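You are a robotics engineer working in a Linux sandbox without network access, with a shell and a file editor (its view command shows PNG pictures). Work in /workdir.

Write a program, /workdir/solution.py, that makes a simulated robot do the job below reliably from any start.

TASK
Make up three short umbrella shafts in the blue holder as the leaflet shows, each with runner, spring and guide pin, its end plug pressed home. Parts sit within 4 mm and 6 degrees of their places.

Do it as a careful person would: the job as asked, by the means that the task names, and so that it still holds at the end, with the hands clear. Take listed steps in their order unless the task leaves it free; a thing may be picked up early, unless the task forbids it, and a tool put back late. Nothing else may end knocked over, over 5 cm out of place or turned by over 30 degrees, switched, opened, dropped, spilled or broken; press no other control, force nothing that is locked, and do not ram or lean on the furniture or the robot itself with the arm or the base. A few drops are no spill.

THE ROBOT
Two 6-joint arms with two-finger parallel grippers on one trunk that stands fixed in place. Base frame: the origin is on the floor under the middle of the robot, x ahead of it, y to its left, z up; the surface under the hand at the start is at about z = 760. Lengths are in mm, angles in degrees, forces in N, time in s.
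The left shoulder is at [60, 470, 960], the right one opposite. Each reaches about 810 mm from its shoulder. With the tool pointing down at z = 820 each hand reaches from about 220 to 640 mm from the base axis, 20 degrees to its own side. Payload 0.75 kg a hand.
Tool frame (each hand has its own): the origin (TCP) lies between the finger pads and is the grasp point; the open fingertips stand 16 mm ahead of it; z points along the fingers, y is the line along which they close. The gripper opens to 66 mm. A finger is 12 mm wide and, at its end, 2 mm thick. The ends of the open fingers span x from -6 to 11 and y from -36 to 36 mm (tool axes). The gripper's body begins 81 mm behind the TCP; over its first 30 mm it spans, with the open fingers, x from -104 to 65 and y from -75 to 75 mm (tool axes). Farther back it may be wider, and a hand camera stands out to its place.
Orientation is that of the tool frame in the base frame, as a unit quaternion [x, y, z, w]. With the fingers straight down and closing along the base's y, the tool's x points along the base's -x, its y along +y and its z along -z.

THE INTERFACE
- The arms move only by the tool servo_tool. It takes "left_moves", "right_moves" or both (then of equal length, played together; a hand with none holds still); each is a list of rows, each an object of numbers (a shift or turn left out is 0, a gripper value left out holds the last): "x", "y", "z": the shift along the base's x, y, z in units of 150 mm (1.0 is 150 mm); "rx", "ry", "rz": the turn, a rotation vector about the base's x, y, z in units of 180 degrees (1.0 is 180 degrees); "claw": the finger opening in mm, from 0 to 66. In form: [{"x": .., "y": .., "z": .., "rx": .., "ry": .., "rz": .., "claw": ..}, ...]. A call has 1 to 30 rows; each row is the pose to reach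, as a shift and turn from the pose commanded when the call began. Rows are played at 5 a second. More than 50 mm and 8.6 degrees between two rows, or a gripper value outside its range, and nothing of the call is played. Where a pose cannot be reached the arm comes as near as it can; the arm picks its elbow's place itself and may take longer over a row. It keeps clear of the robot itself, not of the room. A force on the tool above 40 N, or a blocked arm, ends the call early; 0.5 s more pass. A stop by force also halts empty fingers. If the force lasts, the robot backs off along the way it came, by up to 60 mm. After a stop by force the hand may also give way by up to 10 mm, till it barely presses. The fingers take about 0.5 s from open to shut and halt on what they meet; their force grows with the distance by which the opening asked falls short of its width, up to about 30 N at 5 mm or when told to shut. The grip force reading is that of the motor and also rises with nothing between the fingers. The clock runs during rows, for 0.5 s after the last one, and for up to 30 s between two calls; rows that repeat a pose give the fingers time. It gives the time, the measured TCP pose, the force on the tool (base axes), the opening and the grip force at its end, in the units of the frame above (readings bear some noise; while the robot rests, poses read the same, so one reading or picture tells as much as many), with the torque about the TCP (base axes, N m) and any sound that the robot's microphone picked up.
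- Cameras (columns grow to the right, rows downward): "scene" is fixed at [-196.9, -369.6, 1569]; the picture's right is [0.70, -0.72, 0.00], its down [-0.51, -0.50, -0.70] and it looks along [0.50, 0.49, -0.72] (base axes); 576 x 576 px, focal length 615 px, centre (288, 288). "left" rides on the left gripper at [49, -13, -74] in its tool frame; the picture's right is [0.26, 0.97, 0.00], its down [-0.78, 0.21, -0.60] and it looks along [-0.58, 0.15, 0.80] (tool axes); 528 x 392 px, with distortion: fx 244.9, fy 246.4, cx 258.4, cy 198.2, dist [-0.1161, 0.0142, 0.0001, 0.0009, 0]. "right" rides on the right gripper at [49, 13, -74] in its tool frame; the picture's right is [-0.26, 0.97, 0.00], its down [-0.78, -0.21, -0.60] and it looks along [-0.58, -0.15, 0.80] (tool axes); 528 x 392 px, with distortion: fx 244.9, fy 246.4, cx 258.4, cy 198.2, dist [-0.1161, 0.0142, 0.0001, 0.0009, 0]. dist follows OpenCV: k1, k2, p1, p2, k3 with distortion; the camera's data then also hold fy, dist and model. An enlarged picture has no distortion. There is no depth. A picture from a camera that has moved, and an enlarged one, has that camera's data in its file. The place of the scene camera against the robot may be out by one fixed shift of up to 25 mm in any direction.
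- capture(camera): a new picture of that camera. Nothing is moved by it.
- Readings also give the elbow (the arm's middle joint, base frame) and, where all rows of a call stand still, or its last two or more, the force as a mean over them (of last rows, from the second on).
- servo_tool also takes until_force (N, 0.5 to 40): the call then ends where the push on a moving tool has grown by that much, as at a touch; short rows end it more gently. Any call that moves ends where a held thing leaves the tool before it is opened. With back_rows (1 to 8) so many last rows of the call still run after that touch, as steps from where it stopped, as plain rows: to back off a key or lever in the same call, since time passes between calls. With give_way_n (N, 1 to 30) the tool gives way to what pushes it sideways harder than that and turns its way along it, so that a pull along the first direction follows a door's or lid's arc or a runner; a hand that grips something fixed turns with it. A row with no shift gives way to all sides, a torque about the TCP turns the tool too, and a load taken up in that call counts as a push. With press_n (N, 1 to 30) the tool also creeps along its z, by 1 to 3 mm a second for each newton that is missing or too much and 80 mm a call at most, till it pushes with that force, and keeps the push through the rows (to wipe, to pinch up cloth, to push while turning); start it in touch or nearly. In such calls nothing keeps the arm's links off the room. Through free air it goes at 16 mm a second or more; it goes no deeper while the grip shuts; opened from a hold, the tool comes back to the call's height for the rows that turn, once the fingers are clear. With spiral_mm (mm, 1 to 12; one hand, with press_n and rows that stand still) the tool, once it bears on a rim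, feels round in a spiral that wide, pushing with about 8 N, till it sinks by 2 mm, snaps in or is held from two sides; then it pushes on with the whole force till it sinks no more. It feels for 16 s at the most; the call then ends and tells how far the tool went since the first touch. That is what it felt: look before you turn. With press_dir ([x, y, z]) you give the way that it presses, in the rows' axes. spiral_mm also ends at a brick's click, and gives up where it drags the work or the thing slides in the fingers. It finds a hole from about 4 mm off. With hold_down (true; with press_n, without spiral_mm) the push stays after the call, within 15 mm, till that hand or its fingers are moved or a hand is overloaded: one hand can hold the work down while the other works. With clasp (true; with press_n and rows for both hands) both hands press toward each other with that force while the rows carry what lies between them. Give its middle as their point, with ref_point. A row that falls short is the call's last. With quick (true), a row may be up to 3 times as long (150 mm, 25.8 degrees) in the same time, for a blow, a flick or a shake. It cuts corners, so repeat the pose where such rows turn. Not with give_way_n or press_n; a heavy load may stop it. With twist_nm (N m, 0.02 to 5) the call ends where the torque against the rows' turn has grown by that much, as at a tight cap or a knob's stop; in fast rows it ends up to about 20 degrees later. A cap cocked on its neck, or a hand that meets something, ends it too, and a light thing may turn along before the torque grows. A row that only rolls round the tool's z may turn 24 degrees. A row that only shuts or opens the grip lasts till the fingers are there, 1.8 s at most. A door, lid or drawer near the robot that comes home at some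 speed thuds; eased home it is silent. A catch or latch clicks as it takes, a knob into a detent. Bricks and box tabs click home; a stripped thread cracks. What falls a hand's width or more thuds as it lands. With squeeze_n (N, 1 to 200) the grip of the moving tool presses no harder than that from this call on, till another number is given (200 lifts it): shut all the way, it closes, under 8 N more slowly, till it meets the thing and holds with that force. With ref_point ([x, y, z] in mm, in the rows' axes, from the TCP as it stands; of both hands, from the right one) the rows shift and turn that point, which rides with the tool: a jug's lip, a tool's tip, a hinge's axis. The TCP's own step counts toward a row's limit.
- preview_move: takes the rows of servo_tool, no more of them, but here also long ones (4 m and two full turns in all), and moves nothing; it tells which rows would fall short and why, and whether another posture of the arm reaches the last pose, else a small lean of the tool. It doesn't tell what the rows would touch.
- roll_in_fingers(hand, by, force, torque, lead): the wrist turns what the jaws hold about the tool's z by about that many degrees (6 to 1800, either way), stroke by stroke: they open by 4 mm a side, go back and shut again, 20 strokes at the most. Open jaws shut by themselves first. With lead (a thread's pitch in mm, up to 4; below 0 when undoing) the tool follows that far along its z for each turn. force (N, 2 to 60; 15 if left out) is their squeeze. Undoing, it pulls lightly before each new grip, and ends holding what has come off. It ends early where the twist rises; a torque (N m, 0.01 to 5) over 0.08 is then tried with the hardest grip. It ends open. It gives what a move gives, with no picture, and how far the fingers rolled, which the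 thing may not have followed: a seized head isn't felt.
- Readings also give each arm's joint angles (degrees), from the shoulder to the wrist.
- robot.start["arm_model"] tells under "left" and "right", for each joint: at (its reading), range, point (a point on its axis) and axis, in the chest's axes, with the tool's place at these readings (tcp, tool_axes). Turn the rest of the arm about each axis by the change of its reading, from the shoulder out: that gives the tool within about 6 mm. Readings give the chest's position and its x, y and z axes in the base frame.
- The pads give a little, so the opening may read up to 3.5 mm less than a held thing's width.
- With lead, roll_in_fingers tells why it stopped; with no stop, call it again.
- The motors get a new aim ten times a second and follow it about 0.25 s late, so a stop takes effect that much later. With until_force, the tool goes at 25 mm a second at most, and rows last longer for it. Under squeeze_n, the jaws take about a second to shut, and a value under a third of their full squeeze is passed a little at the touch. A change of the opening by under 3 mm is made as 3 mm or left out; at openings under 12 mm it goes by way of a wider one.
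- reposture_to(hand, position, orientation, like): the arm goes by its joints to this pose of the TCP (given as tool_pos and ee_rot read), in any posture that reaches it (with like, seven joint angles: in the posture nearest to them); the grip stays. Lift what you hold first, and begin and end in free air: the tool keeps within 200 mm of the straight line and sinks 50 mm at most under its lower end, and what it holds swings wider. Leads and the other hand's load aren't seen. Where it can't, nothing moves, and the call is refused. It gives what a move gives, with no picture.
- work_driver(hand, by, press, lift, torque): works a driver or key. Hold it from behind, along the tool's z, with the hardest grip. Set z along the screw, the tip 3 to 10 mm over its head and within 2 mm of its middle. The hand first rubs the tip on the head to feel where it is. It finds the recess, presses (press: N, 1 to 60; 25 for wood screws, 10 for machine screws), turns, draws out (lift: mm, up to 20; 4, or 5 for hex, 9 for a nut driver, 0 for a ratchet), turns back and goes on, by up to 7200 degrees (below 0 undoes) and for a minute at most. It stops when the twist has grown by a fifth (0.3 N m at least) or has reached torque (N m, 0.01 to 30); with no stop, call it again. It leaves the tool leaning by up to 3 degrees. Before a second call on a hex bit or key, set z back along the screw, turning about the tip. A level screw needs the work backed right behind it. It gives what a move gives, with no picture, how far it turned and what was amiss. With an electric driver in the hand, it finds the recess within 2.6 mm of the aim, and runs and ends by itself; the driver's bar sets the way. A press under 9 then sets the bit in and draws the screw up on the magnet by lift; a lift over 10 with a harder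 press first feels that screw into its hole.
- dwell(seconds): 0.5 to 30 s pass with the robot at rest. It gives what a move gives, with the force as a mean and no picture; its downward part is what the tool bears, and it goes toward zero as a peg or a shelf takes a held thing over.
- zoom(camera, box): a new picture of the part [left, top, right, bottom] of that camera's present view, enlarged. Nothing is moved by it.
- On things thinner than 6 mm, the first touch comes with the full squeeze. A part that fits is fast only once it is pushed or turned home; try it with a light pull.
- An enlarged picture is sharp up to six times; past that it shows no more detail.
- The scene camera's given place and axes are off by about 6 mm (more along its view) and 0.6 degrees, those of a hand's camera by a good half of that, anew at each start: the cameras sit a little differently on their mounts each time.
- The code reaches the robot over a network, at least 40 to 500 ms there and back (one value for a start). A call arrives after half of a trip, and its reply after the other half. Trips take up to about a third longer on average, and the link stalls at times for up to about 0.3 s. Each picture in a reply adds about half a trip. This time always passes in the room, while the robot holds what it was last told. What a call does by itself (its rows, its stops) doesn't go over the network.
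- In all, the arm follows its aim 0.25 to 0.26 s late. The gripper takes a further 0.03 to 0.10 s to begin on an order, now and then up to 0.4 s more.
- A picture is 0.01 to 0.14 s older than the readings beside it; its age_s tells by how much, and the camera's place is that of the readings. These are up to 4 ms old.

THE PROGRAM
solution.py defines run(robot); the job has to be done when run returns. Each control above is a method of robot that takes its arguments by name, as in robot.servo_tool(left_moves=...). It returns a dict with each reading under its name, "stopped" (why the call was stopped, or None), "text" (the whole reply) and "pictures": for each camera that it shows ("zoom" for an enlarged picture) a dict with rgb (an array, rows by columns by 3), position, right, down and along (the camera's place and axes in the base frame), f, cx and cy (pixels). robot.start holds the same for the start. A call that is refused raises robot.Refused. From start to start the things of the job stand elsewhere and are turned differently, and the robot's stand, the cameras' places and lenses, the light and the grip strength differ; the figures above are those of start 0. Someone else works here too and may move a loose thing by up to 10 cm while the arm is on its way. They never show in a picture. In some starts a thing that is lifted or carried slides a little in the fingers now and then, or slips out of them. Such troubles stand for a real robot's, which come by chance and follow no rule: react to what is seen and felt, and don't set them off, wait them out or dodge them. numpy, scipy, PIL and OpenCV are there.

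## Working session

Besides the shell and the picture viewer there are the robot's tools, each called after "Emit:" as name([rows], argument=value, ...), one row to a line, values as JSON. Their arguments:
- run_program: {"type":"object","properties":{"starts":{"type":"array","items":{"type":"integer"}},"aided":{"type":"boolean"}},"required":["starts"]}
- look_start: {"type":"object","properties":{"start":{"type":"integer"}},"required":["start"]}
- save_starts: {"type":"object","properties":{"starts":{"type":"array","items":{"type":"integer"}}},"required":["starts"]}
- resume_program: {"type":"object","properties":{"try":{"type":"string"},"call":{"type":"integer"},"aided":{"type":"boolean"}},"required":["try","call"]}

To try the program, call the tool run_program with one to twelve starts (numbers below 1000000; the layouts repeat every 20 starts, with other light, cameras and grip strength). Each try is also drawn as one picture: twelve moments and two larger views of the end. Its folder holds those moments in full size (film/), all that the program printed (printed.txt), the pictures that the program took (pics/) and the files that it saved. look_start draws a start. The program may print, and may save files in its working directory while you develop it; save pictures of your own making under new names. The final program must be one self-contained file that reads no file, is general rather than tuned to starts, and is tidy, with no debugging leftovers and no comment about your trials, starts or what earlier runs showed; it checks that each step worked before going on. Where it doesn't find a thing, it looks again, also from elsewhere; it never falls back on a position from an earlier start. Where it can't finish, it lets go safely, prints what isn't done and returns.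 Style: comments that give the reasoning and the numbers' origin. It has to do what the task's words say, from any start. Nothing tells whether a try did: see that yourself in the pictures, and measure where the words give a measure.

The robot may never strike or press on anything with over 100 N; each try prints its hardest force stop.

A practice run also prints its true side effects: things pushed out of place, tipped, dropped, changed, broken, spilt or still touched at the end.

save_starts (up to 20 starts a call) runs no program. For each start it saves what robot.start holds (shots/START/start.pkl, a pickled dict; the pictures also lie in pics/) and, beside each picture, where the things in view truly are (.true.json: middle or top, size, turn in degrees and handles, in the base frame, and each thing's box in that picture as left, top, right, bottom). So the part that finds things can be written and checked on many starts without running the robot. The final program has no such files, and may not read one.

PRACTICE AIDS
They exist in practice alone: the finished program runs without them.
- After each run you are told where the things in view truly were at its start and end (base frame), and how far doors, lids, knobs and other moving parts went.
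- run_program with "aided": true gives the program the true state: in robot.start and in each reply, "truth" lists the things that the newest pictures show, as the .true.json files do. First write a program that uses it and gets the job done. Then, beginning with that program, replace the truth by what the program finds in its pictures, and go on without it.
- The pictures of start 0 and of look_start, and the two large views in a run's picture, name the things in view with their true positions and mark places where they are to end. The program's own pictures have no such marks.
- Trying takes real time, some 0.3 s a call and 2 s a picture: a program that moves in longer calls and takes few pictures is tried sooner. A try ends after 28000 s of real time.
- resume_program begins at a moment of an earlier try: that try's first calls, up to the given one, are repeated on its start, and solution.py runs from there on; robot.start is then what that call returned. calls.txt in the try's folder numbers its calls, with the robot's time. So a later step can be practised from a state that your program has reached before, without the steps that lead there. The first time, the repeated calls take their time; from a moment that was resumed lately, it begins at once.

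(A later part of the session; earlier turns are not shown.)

```bash
cd /workdir/dev && cat src/40_plan.py src/45_calib.py src/50_chart.py
```

```text
# ---------------------------------------------------------------- planning
FAR = 40.0         # clearances are not told apart beyond this
BENCH_EDGE = -185  # its front edge
TRAVEL_ROOM = 14   # kept on free moves: the arm strays by up to half of it


class Thing:
    """A shape at a pose on the bench."""

    def __init__(self, shape, T):
        self.shape, self.T = shape, T

    def skin(self):
        return apply(self.T, self.shape.skin)

    def at(self, z):
        """The point so far along its axis."""
        return self.T[:3, 3] + z * self.T[:3, 2]

    @property
    def middle(self):
        return self.at(self.shape.length / 2)

    def away(self, X):
        """Roughly how far these points are outside it."""
        return self.shape.away((X - self.T[:3, 3]) @ self.T[:3, :3])

    def hides(self, X, eye):
        R, p = self.T[:3, :3], self.T[:3, 3]
        return np.any([solid.crossed((X - p) @ R, (eye - p) @ R) for solid in self.shape.solids], 0)


class Cloud:
    """Points to keep clear of, sorted into cells so that the distant ones cost little."""
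    CELL = 24

    def __init__(self, points):
        self.points = np.concatenate(points).astype(np.float32)
        cells = np.floor(self.points / self.CELL).astype(int)
        _, first, self.cell = np.unique(cells @ [1, 1000, 1000000], return_index=True, return_inverse=True)
        self.centres = (cells[first] + 0.5) * self.CELL

    def distances(self, solid, T, far=FAR):
        """For each pose T of a solid, its distance from the nearest point."""
        normals = (solid.faces[:, :3] @ T[:, :3, :3].mT).swapaxes(0, 1).astype(np.float32)
        offsets = (solid.faces[:, 3:] - np.sum(normals * T[:, :3, 3], -1)).astype(np.float32)
        rough = (normals @ self.centres.T.astype(np.float32) + offsets[..., None]).max(0)
        near = rough < np.minimum(far, rough.min(1, keepdims=True) + self.CELL) + self.CELL
        some = np.flatnonzero(near.any(0)[self.cell])
        i, j = np.nonzero(near[:, self.cell[some]])
        nearest = np.full(len(T), far, np.float32)
        local = np.einsum("nk,nkl->ln", self.points[some[j]] - T[i, :3, 3], T[i, :3, :3]).astype(np.float32)
        np.minimum.at(nearest, i, (solid.faces[:, :3] @ local + solid.faces[:, 3:]).max(0))
        return nearest


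def lowest(solid, T):
    return apply(T, solid.corners)[..., 2].min(-1)


def along_the_row(sight):
    """The cost of a line of sight that has the shafts one behind the other, black on black."""
    return ramp(np.abs(unit(sight[..., :2])[..., 0]), 0.45, 0.2)


def between(a, b):
    """Postures on the joint-space line from a to b, about 12 mm of hand travel apart."""
    return np.linspace(a, b, int(norm((b - a) * JOINT_LEVER) / 12) + 2)


class Worker(Arm):
    """An arm that knows what is on the bench and finds its own ways and viewpoints."""

    def __init__(self, robot, side, things):
        super().__init__(robot, side)
        self.things = things
        self.parked = np.radians([[self.sign * waist, -20, 105, 0, 70, 0] for waist in (15, 0, 30)])
        self.intended = []    # postures that the other arm must leave free

    def bodies(self, q, opening=None):
        """The arm's solids, each with its pose at these readings."""
        forearm, T = self.chain.links(q)
        hand = PALM + fingers(round(self.opening if opening is None else opening))
        return [(FOREARM_BODY, forearm)] + [(solid, T) for solid in hand]

    def skin(self):
        return [apply(T, solid.skin(20)) for q in [self.q] + self.intended for solid, T in self.bodies(q)]

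    def hides(self, X, eye):
        return np.any([solid.crossed((X - T[:3, 3]) @ T[:3, :3], (eye - T[:3, 3]) @ T[:3, :3])
                       for solid, T in self.bodies(self.q)], 0)

    def obstacles(self, ignored=()):
        return [thing for thing in self.things if thing is not self.held and thing not in ignored]

    def cloud(self, ignored=()):
        return Cloud([thing.skin() for thing in self.obstacles(ignored)])

    def laden(self, q, opening):
        """The solids of the arm and of what it holds."""
        load = self.held.shape.solids if self.held else []
        return self.bodies(q, opening) + [(solid, self.chain.tool(q) @ self.hold) for solid in load]

    def room(self, q, cloud, opening=None):
        """Clearance from a cloud and from the bench top in each of these postures."""
        return np.min([np.minimum(cloud.distances(solid, T), lowest(solid, T)) for solid, T in self.laden(q, opening)], 0)

    def close_room(self, q, opening, cloud, obstacles, ample):
        """Clearance in close work, where the fingers may come 5 mm nearer to things than the rest of the arm."""
        bodies = self.bodies(q, opening)
        rooms = [np.minimum(cloud.distances(solid, T, ample + more), lowest(solid, T)) - more
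                 for (solid, T), more in zip(bodies, [5] * (len(bodies) - 2) + [0, 0])]
        # A fingertip is thin enough to pass between the cloud's points.
        tips = apply(bodies[-1][1], np.vstack([(FINGER[:4] + [0, opening / 2, 0]) * [1, s, 1] for s in (-1, 1)]))
        middle, spread = tips.mean((0, 1)), norm(np.ptp(tips, axis=(0, 1)))
        return np.min(rooms + [t.away(tips).min(1) for t in obstacles if t.away(middle) < spread + ample], 0)

    def meets_other(self, q, opening=None):
        other = Cloud(self.other.skin())
        return np.min([other.distances(solid, T) for solid, T in self.laden(q, opening)], 0) < 28

    def route(self, goal, opening=None, around_other=True):
        """Postures that lead to the goal without touching anything, or None."""
        cloud, ends = self.cloud(), np.array([self.q, goal])
        at_ends = self.room(ends, cloud, opening) - 1

        def free(a, b):
            q = between(a, b)
            # Close to a cramped end there cannot be more room than that end has.
            need = np.minimum(np.min(at_ends + 0.1 * norm((q[:, None] - ends) * JOINT_LEVER), 1), TRAVEL_ROOM)
            return all(np.all(self.room(q[part], cloud, opening) >= need[part])
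                       and not (around_other and self.meets_other(q[part], opening).any())
                       for part in (slice(1, None, 5), slice(1, None)))

        if free(*ends):
            return [goal]
        # Detours: both ends raised and drawn back toward the shoulder, or one posture in between.
        T = self.chain.tool(ends)
        back = unit((self.chain.base[:3, 3] - T[:, :3, 3]) * [1, 1, 0])
        ways = [self.chain.joints(shifted(T, back * b + UP * np.maximum(z - T[:, 2, 3:], 0)))
                for z in (120, 180, 240, 300) for b in (0, 60, 120)]
        middle = self.chain.tool(ends[0] + (goal - ends[0]) * RNG.uniform(0.1, 0.9, (80, 6)))
        ways += list(self.chain.joints(shifted(middle, RNG.normal([-40, 0, 70], 70, (80, 3))))[:, None])
        ways = [np.vstack([self.q, way, goal]) for way in ways if joint_room(way).min() > 0]
        for way in sorted(ways, key=lambda w: norm(np.diff(w, axis=0) * JOINT_LEVER).sum()):
            if all(free(a, b) for a, b in zip(way, way[1:])):
                return list(way[1:])
        return None

    def go(self, goals, claw=None):
        """Goes to the first of these postures that it finds a way to, and tells which."""
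        for index, goal in enumerate(goals[:6]):
            way = self.route(goal, claw)
            if way:
                if not self.sweep(*way, claw=claw):
                    raise Trouble(f"the {self.side} arm was stopped on its way")
                return index
        raise NoWay(f"no free way for the {self.side} arm")

    def park(self):
        """Draws back to its own side, high and near the shoulder."""
        if self.travel(self.parked).min() > 20:
            self.go(self.parked)

    def viewpoints(self, points, distance, elevation=(20, 88), count=4000, share=1.0, subject=()):
        """Reachable postures from which this share of the points is seen, and their eyes."""
        centre = (points.min(0) + points.max(0)) / 2
        ahead = centre - self.chain.base[:3, 3]
        R = facing(np.arctan2(ahead[1], ahead[0]) + RNG.uniform(-80, 80, count) * DEG,
                   RNG.uniform(elevation[0], elevation[1] + 25, count) * DEG, RNG.normal(0, 35, count) * DEG)
        # The band of the picture that lies above the fingertips.
        sight = unit(vec(RNG.uniform(-0.4, -0.05, count), RNG.uniform(-0.3, 0.3, count), 1))
        local = self.camera[:3, 3] + sight * RNG.uniform(*distance, (count, 1))
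        T = pose(R, centre - (R @ local[..., None])[..., 0])
        q, eye = self.chain.joints(T), (T @ self.camera)[:, :3, 3]
        rise = np.degrees(np.arcsin(unit(eye - centre)[:, 2]))
        keep = (joint_room(q) > 2 * DEG) & (rise > elevation[0]) & (rise < elevation[1])
        q, T, eye = q[keep], T[keep], eye[keep]
        u = lens_pixels(self.lens, apply(inv(T @ self.camera), points))
        seen = np.all((u > 12) & (u < np.array(self.lens["rgb"].shape[1::-1]) - 12), -1)
        seen &= ~behind_fingers(apply(inv(T), points), self.camera[:3, 3], self.opening)
        keep = seen.mean(1) >= share
        q, eye, seen = q[keep], eye[keep], seen[keep]
        for thing in self.things + [self.other]:
            if thing not in subject and thing is not self.held:
                seen &= ~thing.hides(points, eye[:, None])
        keep = seen.mean(1) >= share
        return q[keep], eye[keep]

    def go_best(self, q, cost, room=TRAVEL_ROOM):
        """Goes to the cheapest of these postures that has room."""
        q, cloud = q[np.argsort(cost)], self.cloud()
        for first in range(0, len(q), 30):
            batch = q[first:first + 30]
            batch = batch[(self.room(batch, cloud) > room) & ~self.meets_other(batch)]
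            if len(batch):
                return self.go(batch)
        raise NoWay(f"no room for the {self.side} hand's camera")

    def face(self, points, distance, elevation, earlier, subject):
        """Brings the camera before a row of points: square to it, and a quarter turn round it from the earlier cameras."""
        middle, axis = points.mean(0), unit(points[-1] - points[0])
        for share in (1.0, 0.7, 0.4):
            q, eye = self.viewpoints(points, distance, elevation, 8000, share, subject)
            cost = self.travel(q) / 1500 + norm(eye - middle) / 200 + 3 * (unit(eye - middle) @ axis) ** 4
            cost += along_the_row(eye - middle) * (middle[2] > 100)
            for camera in earlier:
                cost += 4 * (unit(np.cross(eye - middle, axis)) @ unit(np.cross(camera[:3, 3] - middle, axis))) ** 2
            try:
                return self.go_best(q, cost)
            except NoWay:
                distance = (distance[0], distance[1] + 50)
        raise NoWay(f"no room for the {self.side} hand's camera")

    def travel(self, q):
        return norm((q - self.q) * JOINT_LEVER)


# ------------------------------------------------------------- calibration
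# The bench frame is the holder's. The joint readings are off by degrees, but
# steadily so: a few looks at the holder from different postures measure that.

def find_plate(view):
    """The best match to a blue 52 x 210 rectangle near the bench top: its score and pose."""
    patch = vec(np.arange(-90, 91, 2.0)[:, None], np.arange(-130, 131, 2.0), 0)
    matches = []
    for height in np.arange(-36, 37, 12):
        X = vec(np.arange(-220, 221, 2.0)[:, None], np.arange(-330, 331, 2.0), height)
        top = X + PLATE_TOP * UP
        blue = sample(view.classes[..., BLUE].copy(), view.project(top)) * view.frames(top)
        for yaw in np.arange(-20, 21, 2) * DEG:
            outside = (np.abs(patch @ turn(2, yaw))[..., :2] - [26, 105]).max(-1)
            plate, border = outside < 0, (outside > 3) & (outside < 16)
            score = cv2.filter2D(blue, -1, plate / plate.sum() - border / border.sum(),
                                 borderType=cv2.BORDER_CONSTANT)
            matches.append((score.max(), pose(turn(2, yaw), X.reshape(-1, 3)[score.argmax()])))
    return max(matches, key=lambda match: match[0])


def sight_holder(arm, view, T):
    """Fits the holder, roughly at T, and adds the result to the arm's calibration."""
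    # Its distance is the least certain, so the fit starts from three.
    sight = unit(T[:3, 3] - view.T[:3, 3])
    fit = max((fit_shape(HOLDER, shifted(T, sight * d), [7, 7, 10, 4 * DEG, 4 * DEG, 2 * DEG], [view],
                         reaches=(8, 6, 3, 2, 1, 0.6)) for d in (-10, 0, 10)), key=lambda fit: fit.share)
    LOG(kind='holder', view=view.id, T=fit.T, info=fit.info, share=fit.share)  # DEV
    if fit.share < 0.62:
        return False
    cover = np.linalg.inv(fit.info) + np.diag([0.06] * 3 + [0.04 * DEG] * 3) ** 2    # plus the readings' noise
    arm.sightings.append((view.q, inv(view.T) @ fit.T, np.linalg.cholesky(np.linalg.inv(cover)).T))
    misfit = arm.calibrate()
    LOG(kind='calib', side=arm.side, misfit=misfit, errors=arm.chain.errors, shoulder=arm.shoulder)  # DEV
    if misfit.max() > 9:
        del arm.sightings[misfit.argmax()]
        arm.calibrate()
    return True


def find_holder(arm):
    """Looks about until the whole holder is in one picture."""
    places = itertools.cycle(vec([0, 60, 0, 0, -60], [30, 30, -130, 160, 0], 0))
    for _ in range(10):
        view = View(arm)
        score, T = find_plate(view)
        # A plate that runs on behind a finger could be taken for one a socket further along.
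        if score > 0.5 and view.shows(apply(T, HOLDER.marks)).all() and sight_holder(arm, view, T):
            return
        marks = HOLDER.marks * [1.6, 1.25, 1] + (T[:3, 3] if score > 0.2 else next(places))
        q, _ = arm.viewpoints(marks, (280, 380), (55, 88), subject=arm.things)
        arm.go_best(q, arm.travel(q), room=FAR - 1)
    raise Trouble("the blue holder was not found")


def calibrate(arm):
    find_holder(arm)
    tried = [arm.q]
    for _ in range(16):
        if len(arm.sightings) >= 9:
            return
        # Until four sightings are in, the hand may be centimetres off, so it stays high.
        sure = len(arm.sightings) >= 4
        distance, elevation = ((130, 280), (33, 88)) if sure else ((240, 320), (52, 88))
        q, eye = arm.viewpoints(HOLDER.marks * (1 if sure else 1.15), distance, elevation, count=8000,
                                subject=arm.things)
        # Choose the posture whose sighting would tell most about the errors.
        scale = np.hstack([np.tile(norm(eye)[:, None] / 1000, 3), np.full((len(q), 3), 0.1 * DEG)])
        seen = inv(arm.chain.tool(q) @ arm.camera)
        varied = [Chain(arm.shoulder, arm.chain.errors + e) for e in np.diag(Chain.SPREAD) * 1e-3]
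        J = np.stack([gap(c.tool(q) @ nudged(arm.mount, c.seat) @ seen, np.eye(4)) / scale / 1e-3 for c in varied], 2)
        gain = np.linalg.slogdet(np.eye(6) + J @ np.linalg.inv(arm.knowledge) @ np.swapaxes(J, 1, 2))[1]
        fresh = ramp(norm(q[:, None] - np.array(tried)).min(1), 0, 50 * DEG)
        arm.go_best(q, arm.travel(q) / 400 - gain * fresh, room=25 if sure else FAR - 1)
        tried.append(arm.q)
        view = View(arm, HOLDER.marks * (1.1 if sure else 1.5))
        sight_holder(arm, view, np.eye(4) if sure else find_plate(view)[1])
    raise Trouble(f"the {arm.side} arm's sightings of the holder do not agree")


# ----------------------------------------------------------- finding things
NEUTRAL, SOOTY, BRIGHT, WIRY, WOODEN = range(5)
# Each part's look in a chart, and the tilts (degrees from upright) in which it can come to rest.
LOOKS = {SHAFT: (SOOTY, [90]), RUNNER: (SOOTY, [0, 0, 84, 180]), PLUG: (BRIGHT, [0, 90, 90, 180]),
         PIN: (BRIGHT, [0, 90]), SPRING: (WIRY, [90])}


def chart_colours(view):
    """How much each pixel has each look, with brightness and hue judged against the bench's."""
    light, neutral = view.rgb.mean(-1), view.classes[..., BLACK]
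    warm = 1 - np.maximum(neutral, view.classes[..., BLUE])
    bench = warm >= warm.mean()
    light = light / np.median(light[bench])
    r, g, b = np.moveaxis(cv2.GaussianBlur(view.rgb, (0, 0), 1.5), -1, 0)
    yellow = (g - b) / np.maximum(r - b + 3, 1)

    def soft(image):    # over about a third of a spring's pitch
        return cv2.GaussianBlur(image, (0, 0), 1.3 * view.f / view.T[2, 3])

    return np.dstack([neutral, neutral * ramp(light, 1.1, 0.85), neutral * ramp(light, 0.75, 1.0),
                      ramp(soft(np.abs(soft(view.tone) - view.tone).mean(-1)), 2, 6) * ramp(soft(neutral), 0, 0.3),
                      warm * ramp(yellow - np.percentile(yellow[bench], 35), 0.06, 0.16)]).astype(np.float32)


class Chart:
    """Space above the bench in 2 mm cells, and how well all views agree that a cell is filled
    with something of each look. Glare moves from view to view and so drops out."""
    CELL, LOW, SIZE = 2.0, np.array([-230.0, -440, 1]), (200, 440, 33)

    def __init__(self, views, screens):
        """Screens are tall things, behind which a view tells nothing."""
        total = np.zeros(self.SIZE[::-1] + (6,), np.float32)
        for view in views:
            eye = view.T[:3, 3]
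            u, v = (np.arange(2, n, 4.0) for n in view.size)
            rays = unit(vec(u - view.centre[0], v[:, None] - view.centre[1], view.f)) @ view.T[:3, :3].T
            ground = eye + rays * eye[2] / np.maximum(-rays[..., 2:], 0.1)
            clear = view.shows(ground) & (rays[..., 2] < -0.45)
            for screen in screens:
                clear &= ~screen.hides(ground, eye)
            clear = cv2.resize(cv2.erode(clear.astype(np.float32), None), tuple(view.size))[..., None]
            doubts = np.dstack([(1 - chart_colours(view)) ** 2 * clear, clear])
            K = np.array([[view.f, 0, view.centre[0]], [0, view.f, view.centre[1]], [0, 0, 1]]) @ view.T[:3, :3].T
            for level in range(self.SIZE[2]):
                H = K @ np.c_[np.eye(3)[:, :2] * self.CELL, self.LOW + level * self.CELL * UP - eye]
                total[level] += cv2.warpPerspective(doubts, H, self.SIZE[:2], flags=cv2.INTER_LINEAR | cv2.WARP_INVERSE_MAP)
        doubt, count = total.T[:5], total.T[5]
        self.filled = np.where(count > 1.5, 1 - np.sqrt(doubt / np.maximum(count, 1)), -1)    # -1 is unseen

    def drop_wide_patches(self):
        """Whatever is neutral over 44 mm (the floor, the pile of umbrellas) is no part. Returns its cells."""
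        disc = cv2.getStructuringElement(cv2.MORPH_ELLIPSE, (23, 23))
        wide = cv2.morphologyEx(np.ascontiguousarray(np.abs(self.filled[NEUTRAL]) > 0.4, np.uint8), cv2.MORPH_OPEN, disc)
        self.filled[:, wide > 0] = -1
        return wide

    def erase(self, thing, margin):
        """Empties the cells that a known thing accounts for."""
        corners = (apply(thing.T, thing.shape.corners) - self.LOW) / self.CELL
        low, high = (np.clip(c, 0, self.SIZE).astype(int) for c in (corners.min(0) - margin, corners.max(0) + margin + 1))
        cells = np.stack(grid(*map(np.arange, low, high)))
        self.filled[:, *cells[:, thing.away(self.LOW + cells.T * self.CELL) < margin]] = 0

    def best_match(self, shape, look, tilts=None):
        """The score (up to 1) and pose at which a shape's inside is fullest and the shell around it
        emptiest: the best of many random poses, bred on. With no tilts it stands on the bench."""
        filled, (inside, shell) = self.filled[look], template(shape)
        cells = np.argwhere((filled > 0.6) & (cv2.blur(np.abs(filled), (21, 21)) < (0.65 if tilts else 0.9)))
        if not len(cells):
            return 0.0, np.eye(4)

        def read(T, X):
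            at = np.rint((apply(T, X) - self.LOW) / self.CELL).astype(int)
            return filled[*np.clip(at, 0, np.array(self.SIZE) - 1).T].T * (at[..., 2] >= 0)

        def score(T):
            around = read(T, shell)
            afloat = ramp(apply(T, shape.corners)[..., 2].min(1), 22, 34)    # no rack is higher than 24
            return np.maximum(read(T, inside), 0).mean(1) - np.where(around < 0, 0.7, around).mean(1) - afloat

        n, middle = 5000, inside.mean(0)
        back, reach = pose(np.eye(3), -middle), norm(inside - middle).max()
        yaw = RNG.uniform(-1, 1, n) * (0.25 if shape is LEAFLET else np.pi)    # the leaflet faces the robot
        T = (pose(turn(2, yaw) @ turn(1, RNG.choice(tilts or [0], n) * DEG), self.LOW + RNG.choice(cells, n) * self.CELL)
             @ pose(np.eye(3), middle - RNG.choice(inside, n)))
        free = np.array([1, 1, 1, 1 / reach, 1 / reach, 1 / reach])
        if not tilts:
            T[:, 2, 3], free[2:5] = middle[2], 0
        for width in np.geomspace(8, 0.6, 16):
            T = T[np.argsort(-score(T @ back))[:30]]
            changes = RNG.standard_normal((300, 6)) * (RNG.random((300, 6)) < 0.5) * free * width
            T = np.concatenate([T, np.repeat(T, 10, 0) @ nudged(np.eye(4), changes)])
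        scores = score(T @ back)
        return scores.max(), T[scores.argmax()] @ back


@functools.cache
def template(shape):
    """Points inside a shape, and points in a shell around it."""
    if shape is LEAFLET:    # along the two sides of its foot that meet at the near corner
        s, depth = np.linspace(0, 1, 60), RNG.uniform(1, 7, 60)
        return [np.vstack([vec(d, 200 * s, 1), vec(120 * s, d, 1)]) for d in (depth, -depth)]
    X = RNG.uniform(shape.corners[0] - 7, shape.corners[-1] + 7, (60000, 3))
    X = X[(RNG.random(len(X)) < 0.3) | (X[:, 2] < 8) | (X[:, 2] > shape.length - 8)]    # the ends tell most
    away = shape.away(X)
    return X[away < -0.5][:120], X[(away > 2) & (away < 7)][:160]


def levelled(T):
    """A part's pose, turned about its own axis till its y is level: a shaft lies flat side up."""
    axis = T[:3, 2]
    return pose(facing(np.arctan2(axis[1], axis[0]), -np.arcsin(axis[2].clip(-1, 1))), T[:3, 3])


def end_for_end(shape):
    return pose(turn(1, np.pi), shape.length * UP)


def fit_either_way(shape, T, views, others, slides=(0,)):
    """Fits a part that may also lie the other way round, or so much farther along its axis."""
    def fitted(start):
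        fit = fit_shape(shape, levelled(start), [3, 3, 3] + [min(0.3, 8 / shape.length)] * 3, views, others)
        return fit._replace(T=levelled(fit.T))

    first = fitted(T)
    ways = [first.T] + ([] if shape is SPRING else [first.T @ end_for_end(shape)])
    if shape is PLUG:    # its head alone looks much the same either way up
        ways.append(shifted(ways[1], 7 * first.T[:3, 2]))
    return max([first] + [fitted(shifted(way, way[:3, 2] * s)) for way in ways for s in slides], key=lambda fit: fit.support)


def find_parts(chart, views, shape, count, others):
    """The parts of one kind that a chart and the edges in its views bear out best, at most `count`."""
    found, kept = [], chart.filled.copy()
    for _ in range(count + 2):
        score, T = chart.best_match(shape, *LOOKS[shape])
        if score < 0.3:
            break
        chart.erase(Thing(shape, T), 4)
        fit = fit_either_way(shape, T, [view for view in views if view.shows(T[None, :3, 3])[0]], others)
        part, share = Thing(shape, fit.T), fit.share
        chart.erase(part, 5)
        part.merit = (float(score), share)  # DEV
        if share > (0.15 if shape is SPRING else 0.22) and all(norm(part.middle - p.middle) > 12 for _, p in found):
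            found.append((2 * score + share, part))
    chart.filled = kept
    LOG(kind='found', name=shape.name, found=[(p.merit, p.T) for _, p in found])  # DEV
    return [part for _, part in sorted(found, key=lambda f: -f[0])[:count]]


def rack_under(parts):
    """The rack in which like parts sit side by side; the surest part comes first."""
    middles = np.array([part.middle for part in parts if norm(part.middle - parts[0].middle) < 100])
    row = np.linalg.svd(middles - middles.mean(0))[2][0] if parts[0].shape is PIN else parts[0].T[:3, 1]
    return Thing(RACKS[parts[0].shape], pose(turn(2, np.arctan2(row[1], row[0])), middles.mean(0) * [1, 1, 0]))
```

```bash
cd /workdir/dev && cat src/55_grasp.py src/60_handle.py
```

```text
# ------------------------------------------------------------------ grasps
# A hold is a part's pose in the tool frame. Its slant is the angle by which the
# hand dips while the part is upright, and leans while the part lies flat.
Grip = collections.namedtuple("Grip", "low high width slant depth rests")
# Where along a part the pads go (long parts are taken near their centre of mass), its width there, the best
# slant, how far it is led onto or into its place, and the tilts in which it may be set down, with their costs.
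GRIPS = {SHAFT: Grip(56, 72, 13, 38, 28, {92: 4}), RUNNER: Grip(23.7, 32, 27.8, 50, 102, {0: 0, 84: 1, 180: 5}),
         SPRING: Grip(60, 76, 8.6, 38, 57, {90: 4}), PIN: Grip(45, 52, 9.1, 50, 38, {87: 4}),
         PLUG: Grip(8.7, 20, 18.1, 45, 8.7, {90: 0, 180: 5})}
NARROW_ENDS = {RUNNER: 22, PLUG: 9.6}    # widths by which these can be taken just to move them
PAD = np.array([4.0, 0, 11])    # the middle of the pads' ends, in the tool frame
LIFT = 34.0      # straight up, which draws a pin 14 mm clear of its block
APPROACH = 18.0  # so far above its place, a part is handed over from free to close moves
Plan = collections.namedtuple("Plan", "cost arm part T opening width", defaults=[None] * 5)


def best_of(plans):
    return min(plans, key=lambda plan: plan.cost, default=Plan(np.inf))


def holds(grip, slant, point=PAD):
    """Holds with the middle of the part's grip at this point of the tool, and how firm each is (up to 1)."""
    H = pose(turn(1, -np.pi / 2 - slant), point) @ pose(np.eye(3), -(grip.low + grip.high) / 2 * UP)
    x, _, z = np.moveaxis(apply(H, vec(0, 0, np.linspace(grip.low, grip.high, 9))), -1, 0)
    back = 16.5 - z    # the pad widens from the fingertip as FINGER has it
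    within = np.min([back, 0.92 * (x + 1.8 + 0.43 * back), 0.95 * (8.7 + 0.32 * back - x)], 0)
    return H, ramp(within, 0.7, 3.5).mean(-1)


def cheapest(legs, cost, opening, obstacles, least, ample):
    """The cost and index of the best candidate. Each leg is an arm with the candidates' tool poses and
    the heights it passes above them. Tight joints and less than ample room add to the given costs."""
    postures = []
    for arm, T, heights in legs:
        q = arm.chain.joints(shifted(T[:, None], vec(0, 0, heights)))
        slack = joint_room(q).min(1)
        # A nearly straight wrist shakes more.
        cost = cost + ramp(slack, 8 * DEG, 0) + 0.5 * ramp(q[..., 4].min(1), 55 * DEG, 20 * DEG)
        cost[(slack < 1.5 * DEG) | (np.abs(np.diff(q, axis=1)).max((1, 2)) > 1)] = np.inf
        cost[np.min([lowest(solid, T) for solid in PALM + fingers(round(opening))], 0) + min(heights) < least] = np.inf
        postures += [(arm, each) for each in q.swapaxes(0, 1)]
    total, cloud = np.full(len(cost), np.inf), Cloud([thing.skin() for thing in obstacles])
    for batch in np.array_split(np.argsort(cost), len(cost) // 60 + 1):
        batch = batch[cost[batch] < total.min()]
        room = np.full(len(batch), FAR)
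        for arm, q in postures:
            if len(batch):
                room = np.minimum(room, arm.close_room(q[batch], opening, cloud, obstacles, ample))
                batch, room = batch[room > least], room[room > least]
        total[batch] = cost[batch] + 2 * ramp(room, ample, least) ** 2
    return total.min(), total.argmin()


def placing(arm, part, hold, mouth, obstacles):
    """The best tool pose that has the part upright, its lower end at the mouth, with room to lead it down."""
    grip = GRIPS[part.shape]
    T = pose(turn(2, np.arange(-180, 180, 4) * DEG), mouth) @ inv(hold)
    apart = [t for t in obstacles if t.shape is HOLDER or (t is not part and norm((t.middle - mouth)[:2]) > 8)]
    cost = along_the_row(mouth - (T @ arm.camera)[:, :3, 3])
    cost, best = cheapest([(arm, T, np.linspace(-grip.depth, APPROACH, 5))], cost, grip.width + 14, apart, 3, 16)
    return Plan(cost, arm, part, T[best], grip.width + 14)


def laying(arm, part, hold, taker, obstacles):
    """The best tool pose at which to set the part down on the bench for the taker to get a good hold of it."""
    n, shape, grip = 5000, part.shape, GRIPS[part.shape]
    obstacles = [thing for thing in obstacles if thing is not part]
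    tilt, cost = RNG.choice(list(grip.rests.items()), n).T
    P = pose(turn(2, RNG.uniform(-np.pi, np.pi, n)) @ turn(1, tilt * DEG), RNG.uniform([-145, -150, 0], [-70, 150, 0], (n, 3)))
    P = P @ pose(np.eye(3), -shape.length / 2 * UP)
    P[:, 2, 3] -= np.min([lowest(solid, P) for solid in shape.solids], 0)
    axis = apply(P, vec(0, 0, np.linspace(0, shape.length, int(shape.length / 15) + 2)))
    free = np.min([thing.away(axis).min(1) for thing in obstacles] + [axis[..., 0].min(1) - BENCH_EDGE], 0) - grip.width / 2
    cost = np.where(free > 6, cost + 2 * ramp(free, 35, 6), np.inf)
    T = P @ inv(unspun(hold))
    spin = pose(turn(2, RNG.uniform(-np.pi, np.pi, n) * (tilt % 180 == 0)), np.zeros(3))
    then = P @ spin @ inv(holds(grip, np.where(tilt == 180, -140, 36) * DEG)[0])
    cost, best = cheapest([(arm, T, [2, LIFT]), (taker, then, [6, LIFT])], cost, grip.width + 10, obstacles, 0, 4)
    return Plan(cost, arm, part, T[best], grip.width + 10)


def unspun(hold):
    """A hold, turned about the part's own axis till it is as holds() has it."""
    z = hold[:3, 2]
    x = unit(np.cross([0, 1, 0], z))
    x *= np.sign(x[2])
    return pose(np.c_[x, np.cross(z, x), z], hold[:3, 3])


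def grasping(arm, part, grip, slants, then, obstacles):
    """The best grasp with one of these slants (degrees); then(hold) is the cost of what follows."""
    n, slants = 12000, np.radians(slants)
    from_above = np.abs(np.arcsin(np.sin(slants)) - np.arcsin(part.T[2, 2].clip(-1, 1))) < 80 * DEG
    later = np.array([then(hold) if able else np.inf for hold, able in zip(holds(grip, slants)[0], from_above)])
    if np.isinf(later).all():
        return Plan(np.inf)
    pick = RNG.choice(np.flatnonzero(np.isfinite(later)), n)
    H, firm = holds(grip, slants[pick], vec(RNG.uniform(-2, 9, n), 0, RNG.uniform(7, 16, n)))
    # The pads close nearly level, and on a shaft's flats.
    scatter = 0.06 if part.shape is SHAFT else 0.25 + 3 * part.T[2, 2] ** 4
    about = np.pi * RNG.integers(2, size=n) + RNG.normal(0, scatter, n) * RNG.random(n)
    ends = np.array([np.eye(4), end_for_end(SPRING)])[RNG.integers(2 if part.shape is SPRING else 1, size=n)]
    T = part.T @ ends @ pose(turn(2, about), np.zeros(3)) @ inv(H)
    cost = np.where(firm > 0.35, later[pick] + 3 * (1 - firm) + 2 * np.abs(T[:, 2, 1]), np.inf)
    obstacles, plans = [thing for thing in obstacles if thing is not part], []
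    for spare, dear in ((10, 0), (6, 0.6)):
        total, best = cheapest([(arm, T, [0, LIFT / 3, LIFT])], cost + dear, grip.width + spare, obstacles, 0.6, 4)
        plans.append(Plan(total, arm, part, T[best], grip.width + spare, grip.width))
    return best_of(plans)


def slant_of(hold):
    return np.degrees(np.arctan2(-hold[2, 2], -hold[0, 2]))


def fitting_cost(arm, part, mouth, obstacles, hold):
    return placing(arm, part, hold, mouth, obstacles).cost + ((slant_of(hold) - GRIPS[part.shape].slant) / 20) ** 2


def shifting_grasp(arm, part, taker, later):
    """The best grasp with which to lay the part out afresh, given the obstacles that there will be later."""
    grips = [GRIPS[part.shape]]
    if part.shape in NARROW_ENDS:
        grips.append(grips[0]._replace(low=0, high=7, width=NARROW_ENDS[part.shape]))
    return best_of(grasping(arm, part, grip, [-147, -140, -110, -80, -50, -20, 0, 20, 40, 55, 70, 85, 110, 160, 180],
                            lambda hold: laying(arm, part, hold, taker, later).cost + 0.5 * k, arm.things)
                   for k, grip in enumerate(grips))


def direct_grasp(arm, part, mouth, obstacles):
    """The best grasp with which this arm can also lead the part into the mouth."""
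    return grasping(arm, part, GRIPS[part.shape], [15, 22, 28, 34, 40, 46, 54, 62, 70, 78],
                    functools.partial(fitting_cost, arm, part, mouth, obstacles), obstacles)


# ---------------------------------------------------------------- handling

def surroundings(thing, margin, low=0.0, high=None):
    """The corners of a box round a stretch of a part's axis."""
    high = thing.shape.length if high is None else high
    reach = thing.shape.corners[-1, 0] + margin
    return apply(thing.T, vec(*grid([-reach, reach], [-reach, reach], [low - margin, high + margin])))


def plainly_seen(shape, share):
    return share > (0.25 if shape is SPRING else 0.4)


def locate(arm, part):
    """Measures a loose part from two sides at close range; False if it is not there."""
    views, others = [], arm.obstacles([part])
    for _ in range(2):
        arm.face(apply(part.T, vec(0, 0, np.linspace(0, part.shape.length, 8))), (150, 230), (42, 85), [v.T for v in views], [part])
        views.append(View(arm, surroundings(part, 14)))
    fit = fit_either_way(part.shape, part.T, views, others, (-12, -6, 0, 6, 12) if part.shape.length > 100 else (-4, 0, 4))
    if fit.share < 0.75 and part.shape in NARROW_ENDS:    # from afar, a stubby part's direction can be mistaken
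        ways = pose(facing(*np.radians([[0, 45, 90, 135, 0], [0, 0, 0, 0, 90]])), part.middle)
        fit = max([fit] + [fit_either_way(part.shape, shifted(T, -T[:3, 2] * part.shape.length / 2), views, others)
                           for T in ways], key=lambda fit: fit.support)
    LOGFIT('locate', part, views, fit, others)  # DEV
    part.T = fit.T
    return plainly_seen(part.shape, fit.share)


def pick(plan):
    """Takes a part up as planned."""
    _, arm, part, T, opening, width = plan
    arm.other.park()
    arm.go([arm.chain.joints(shifted(T, LIFT * UP))], claw=opening)
    # A last look takes out the arm's error in this posture, and shows whether the part has been moved meanwhile.
    view = View(arm, surroundings(part, 8))
    fit = fit_shape(part.shape, part.T, [1, 1, 0.5] + [0.5 / part.shape.length] * 3, [view], arm.obstacles([part]), (3, 1.5, 0.8))
    LOGFIT('last', part, [view], fit, arm.obstacles([part]))  # DEV
    if not plainly_seen(part.shape, 1.5 * fit.share):
        raise Trouble(f"the {part.shape.name} is no longer where it was")
    T, part.T = fit.T @ inv(part.T) @ T, fit.T
    arm.glide(shifted(T, 8 * UP))
    arm.glide(T, step=3, touching=True)
    arm.settle(T, PAD, np.r_[1.3, 1.3, 1.3, [3 * DEG] * 3], tries=5, touching=True)
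    arm.grip(0)
    hold = inv(arm.T) @ part.T
    LOG(kind='grasp', name=part.shape.name, off=gap(arm.T, T), opening=arm.opening, hold=hold)  # DEV
    if hold[0, 2] > 0 and part.shape is SPRING:
        hold = hold @ end_for_end(SPRING)
    # The pads draw the part into the plane between them.
    hold = pose(rot(swing(hold[:3, 2], hold[:3, 2] * [1, 0, 1])) @ hold[:3, :3], hold[:3, 3] * [1, 0, 1])
    arm.held, arm.hold, arm.pinch = part, hold, arm.opening
    if not -5 < arm.opening - width < 2:    # the pads give by up to 3.5 mm
        let_go(arm, opening, UP * LIFT)
        raise Trouble(f"the fingers did not close on the {part.shape.name}")
    carry(arm, shifted(arm.T, LIFT * UP))


def gripping(arm):
    return arm.opening > arm.pinch / 3


def carry(arm, T, **options):
    if not (arm.glide(T, **options) and gripping(arm)):
        raise Trouble(f"the {arm.held.shape.name} did not come along")


def let_go(arm, opening, away):
    arm.held.T = levelled(arm.T @ arm.hold)
    arm.held = None
    arm.grip(opening)
    arm.glide(shifted(arm.T, away), touching=True)


def set_down(arm, taker, obstacles):
    plan = laying(arm, arm.held, arm.hold, taker, obstacles)
    if np.isinf(plan.cost):
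        raise Trouble(f"no place to set the {arm.held.shape.name} down")
    arm.go([arm.chain.joints(shifted(plan.T, LIFT * UP))])
    carry(arm, shifted(plan.T, 7 * UP))
    carry(arm, shifted(plan.T, -1.5 * UP), step=2, touching=True)    # a little too far, so that it touches
    let_go(arm, plan.opening, UP * LIFT)


class Fitting:
    """Leads a held part into a socket, or into or over a standing shaft.

    There is about 1 mm of play, no more than a single move scatters. So both hands' cameras
    measure part and mouth together, the hand hovers until its readings have them in line,
    and it then tries a short, light poke, again and again if need be.
    """
    HOVER, POKE = 3.0, 6.0

    def __init__(self, arm, socket, shaft):
        self.arm, self.part, self.shape = arm, arm.held, arm.held.shape
        self.target = shaft or Thing(HOLDER, np.eye(4))
        self.seat = pose(np.eye(3), SHAFT.length * UP if shaft else socket + SOCKET_TOP * UP)

    @property
    def mouth(self):
        return self.target.T @ self.seat

    def offset(self):
        """Where the part's axis passes the mouth, and how far its lower end is above it."""
        T = inv(self.mouth) @ self.arm.T @ self.arm.hold
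        return T[:2, 3] - T[:2, 2] * min(T[2, 3], 0), T[2, 3]

    def lined_up(self, height):
        """The nearest tool pose that has the part on the mouth's axis, so far above it."""
        T, axis = self.arm.T @ self.arm.hold, self.mouth[:3, 2]
        return pose(rot(swing(T[:3, 2], axis)) @ T[:3, :3], self.mouth[:3, 3] + height * axis) @ inv(self.arm.hold)

    def approach(self):
        arm = self.arm
        self.plan = placing(arm, self.part, arm.hold, self.mouth[:3, 3], arm.things)
        if np.isinf(self.plan.cost):
            raise Trouble(f"the {self.shape.name} cannot be fitted as it is held")
        arm.go([arm.chain.joints(shifted(self.plan.T, APPROACH * UP))])

    def post_observer(self):
        """The other hand looks on from the side, clear of where this one will go."""
        arm, depth = self.arm, GRIPS[self.shape].depth
        arm.intended = list(arm.chain.joints(shifted(self.plan.T, np.array([0 * UP, -depth * UP, self.retreat() - depth * UP]))))
        try:
            arm.other.face(self.mouth[:3, 3] + vec(0, 0, [1, 6, 12, 20]), (120, 220), (16, 42),
                           [arm.T @ arm.camera], [self.target] + arm.things[:1])
        finally:
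            arm.intended = []

    def measure(self, doubt):
        """Fits the mouth and the part to a picture by each hand; their poses may be off by so many mm.
        Tells how far off the part was, or infinity unless both pictures show both."""
        arm, part, target = self.arm, self.part, self.target
        part.T = arm.T @ arm.hold
        around = np.vstack([surroundings(part, 3 + 2 * doubt, 0, min(self.shape.length, 50)),
                            apply(self.mouth, vec(*grid([-18, 18], [-18, 18], [-20, 0])))])
        views = [View(hand, around) for hand in (arm, arm.other)]
        others = [arm] + [t for t in arm.obstacles([target]) if t.shape in (SHAFT, RUNNER)]
        reaches = [reach for reach in (7, 4) if reach < 2.5 * doubt] + [2, 1, 0.6]
        spread = [1e-3] * 3 + [1e-5] * 3 if target.shape is HOLDER else [0.3] * 3 + [0.004 * doubt] * 2 + [0.2]
        before = target.T  # DEV
        spins = np.radians([0, 15, -15] if target.shape is SHAFT and doubt > 2 else [0])
        mouth = max((fit_shape(target.shape, T, spread, views, others + [part], reaches[-4:])
                     for T in target.T @ pose(turn(2, spins), np.zeros(3))), key=lambda fit: fit.support)
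        LOGFIT('target', target, views, mouth, others + [part])  # DEV
        target.T = mouth.T
        for view, shift in zip(views, mouth.shifts):
            view.T = shifted(view.T, -shift)
        lean = doubt / (GRIPS[self.shape].high + 10)
        held = fit_shape(self.shape, part.T, [doubt] * 3 + [lean, lean, 0.01], views, others + [target], reaches)
        LOGFIT('held', part, views, held, others + [target])  # DEV
        moved = gap(held.T, part.T)
        part.T, arm.hold = held.T, inv(arm.T) @ held.T
        SAY('   v%d' % views[0].id, SHARES(mouth), SHARES(held), 'moved', moved[:3], moved[3:5] / DEG, 'mouth', (self.mouth - before @ self.seat)[:3, 3], 'off', *self.offset())  # DEV
        sure = all(hits.sum() > 10 and hits.mean() > 0.25 for hits in mouth.hits + held.hits)
        return norm(moved[:3]) if sure else np.inf

    def take_aim(self):
        """Measures until two looks agree; if they do not, from another side."""
        for attempt in range(9):
            if attempt % 3 == 0:
                self.post_observer()
                self.measure(4)
            carry(self.arm, self.lined_up(2 * self.HOVER))
            if self.measure(2.5) < 1.5:
                return
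        raise Trouble(f"the {self.shape.name} is not seen clearly enough in the hand")

    def poke(self):
        """One try; tells whether the part has entered."""
        arm, tip = self.arm, self.arm.hold[:3, 3]
        ok = arm.settle(self.lined_up(self.HOVER), tip, self.TOLERANCE)
        SAY('   settled', ok, *self.offset())  # DEV
        arm.follow([arm.q + arm.best_step(self.lined_up(-self.POKE), tip, self.TOLERANCE * [1, 1, 0.5, 1, 1, 1])[1]], touching=True)
        SAY('   poked', *self.offset())  # DEV
        if not gripping(arm):
            raise Trouble(f"the {self.shape.name} slipped")
        if self.measure(1.5) > 1.5:
            self.measure(4)
        aside, height = self.offset()
        if height < -2.5 and norm(aside) < 3:
            return True
        carry(arm, shifted(arm.T, UP * (self.HOVER + 1 - height)), touching=True)
        return False

    def enter(self):
        for _ in range(3):
            self.take_aim()
            if any(self.poke() for _ in range(5)):
                return
        raise Trouble(f"the {self.shape.name} does not go in")

    def lead(self):
        """Goes down in short stages, as the soft arm presses with about 1 N for each mm that it is held up."""
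        arm, depth, snags = self.arm, GRIPS[self.shape].depth, 0
        while (height := self.offset()[1]) > (2.5 if snags < 2 else 7) - depth:
            goal = max(height - 15, -depth)
            carry(arm, self.lined_up(goal), step=3, touching=True)
            SAY('   led', *self.offset(), arm.force)  # DEV
            if self.offset()[1] > (height + goal) / 2:    # at a ledge in the runner, or on the spring's end
                snags += 1
                if snags > 8:
                    raise Trouble(f"the {self.shape.name} sticks")
                if self.offset()[1] > 7 - depth:
                    carry(arm, shifted(self.lined_up(self.offset()[1] + 3), RNG.normal(0, 0.2 * snags, 3)), touching=True)

    def withdraw(self):
        if gripping(self.arm) and norm(self.offset()[0]) < 12:
            carry(self.arm, shifted(self.arm.T, UP * (APPROACH - self.offset()[1])), step=3, touching=True)

    def push(self):
        arm = self.arm
        for force in (5, 10, 15, 20, 25, 30, 35):
            q = arm.chain.joints(self.lined_up(self.offset()[1]))
            ok = arm.follow(np.linspace(arm.q, q + arm.yielding(q, -force * UP), 5)[1:], touching=True)
            SAY('   push', force, ok, *self.offset(), arm.force, arm.opening)
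            if not ok: break
            self.measure(1.5)
        arm.follow([arm.q], touching=True)
        self.measure(1.5)

    def retreat(self):
        return 10 * UP - 26 * unit(self.plan.T[:3, 2] * [1, 1, 0])

    def leave(self):
        let_go(self.arm, self.plan.opening, self.retreat())
```

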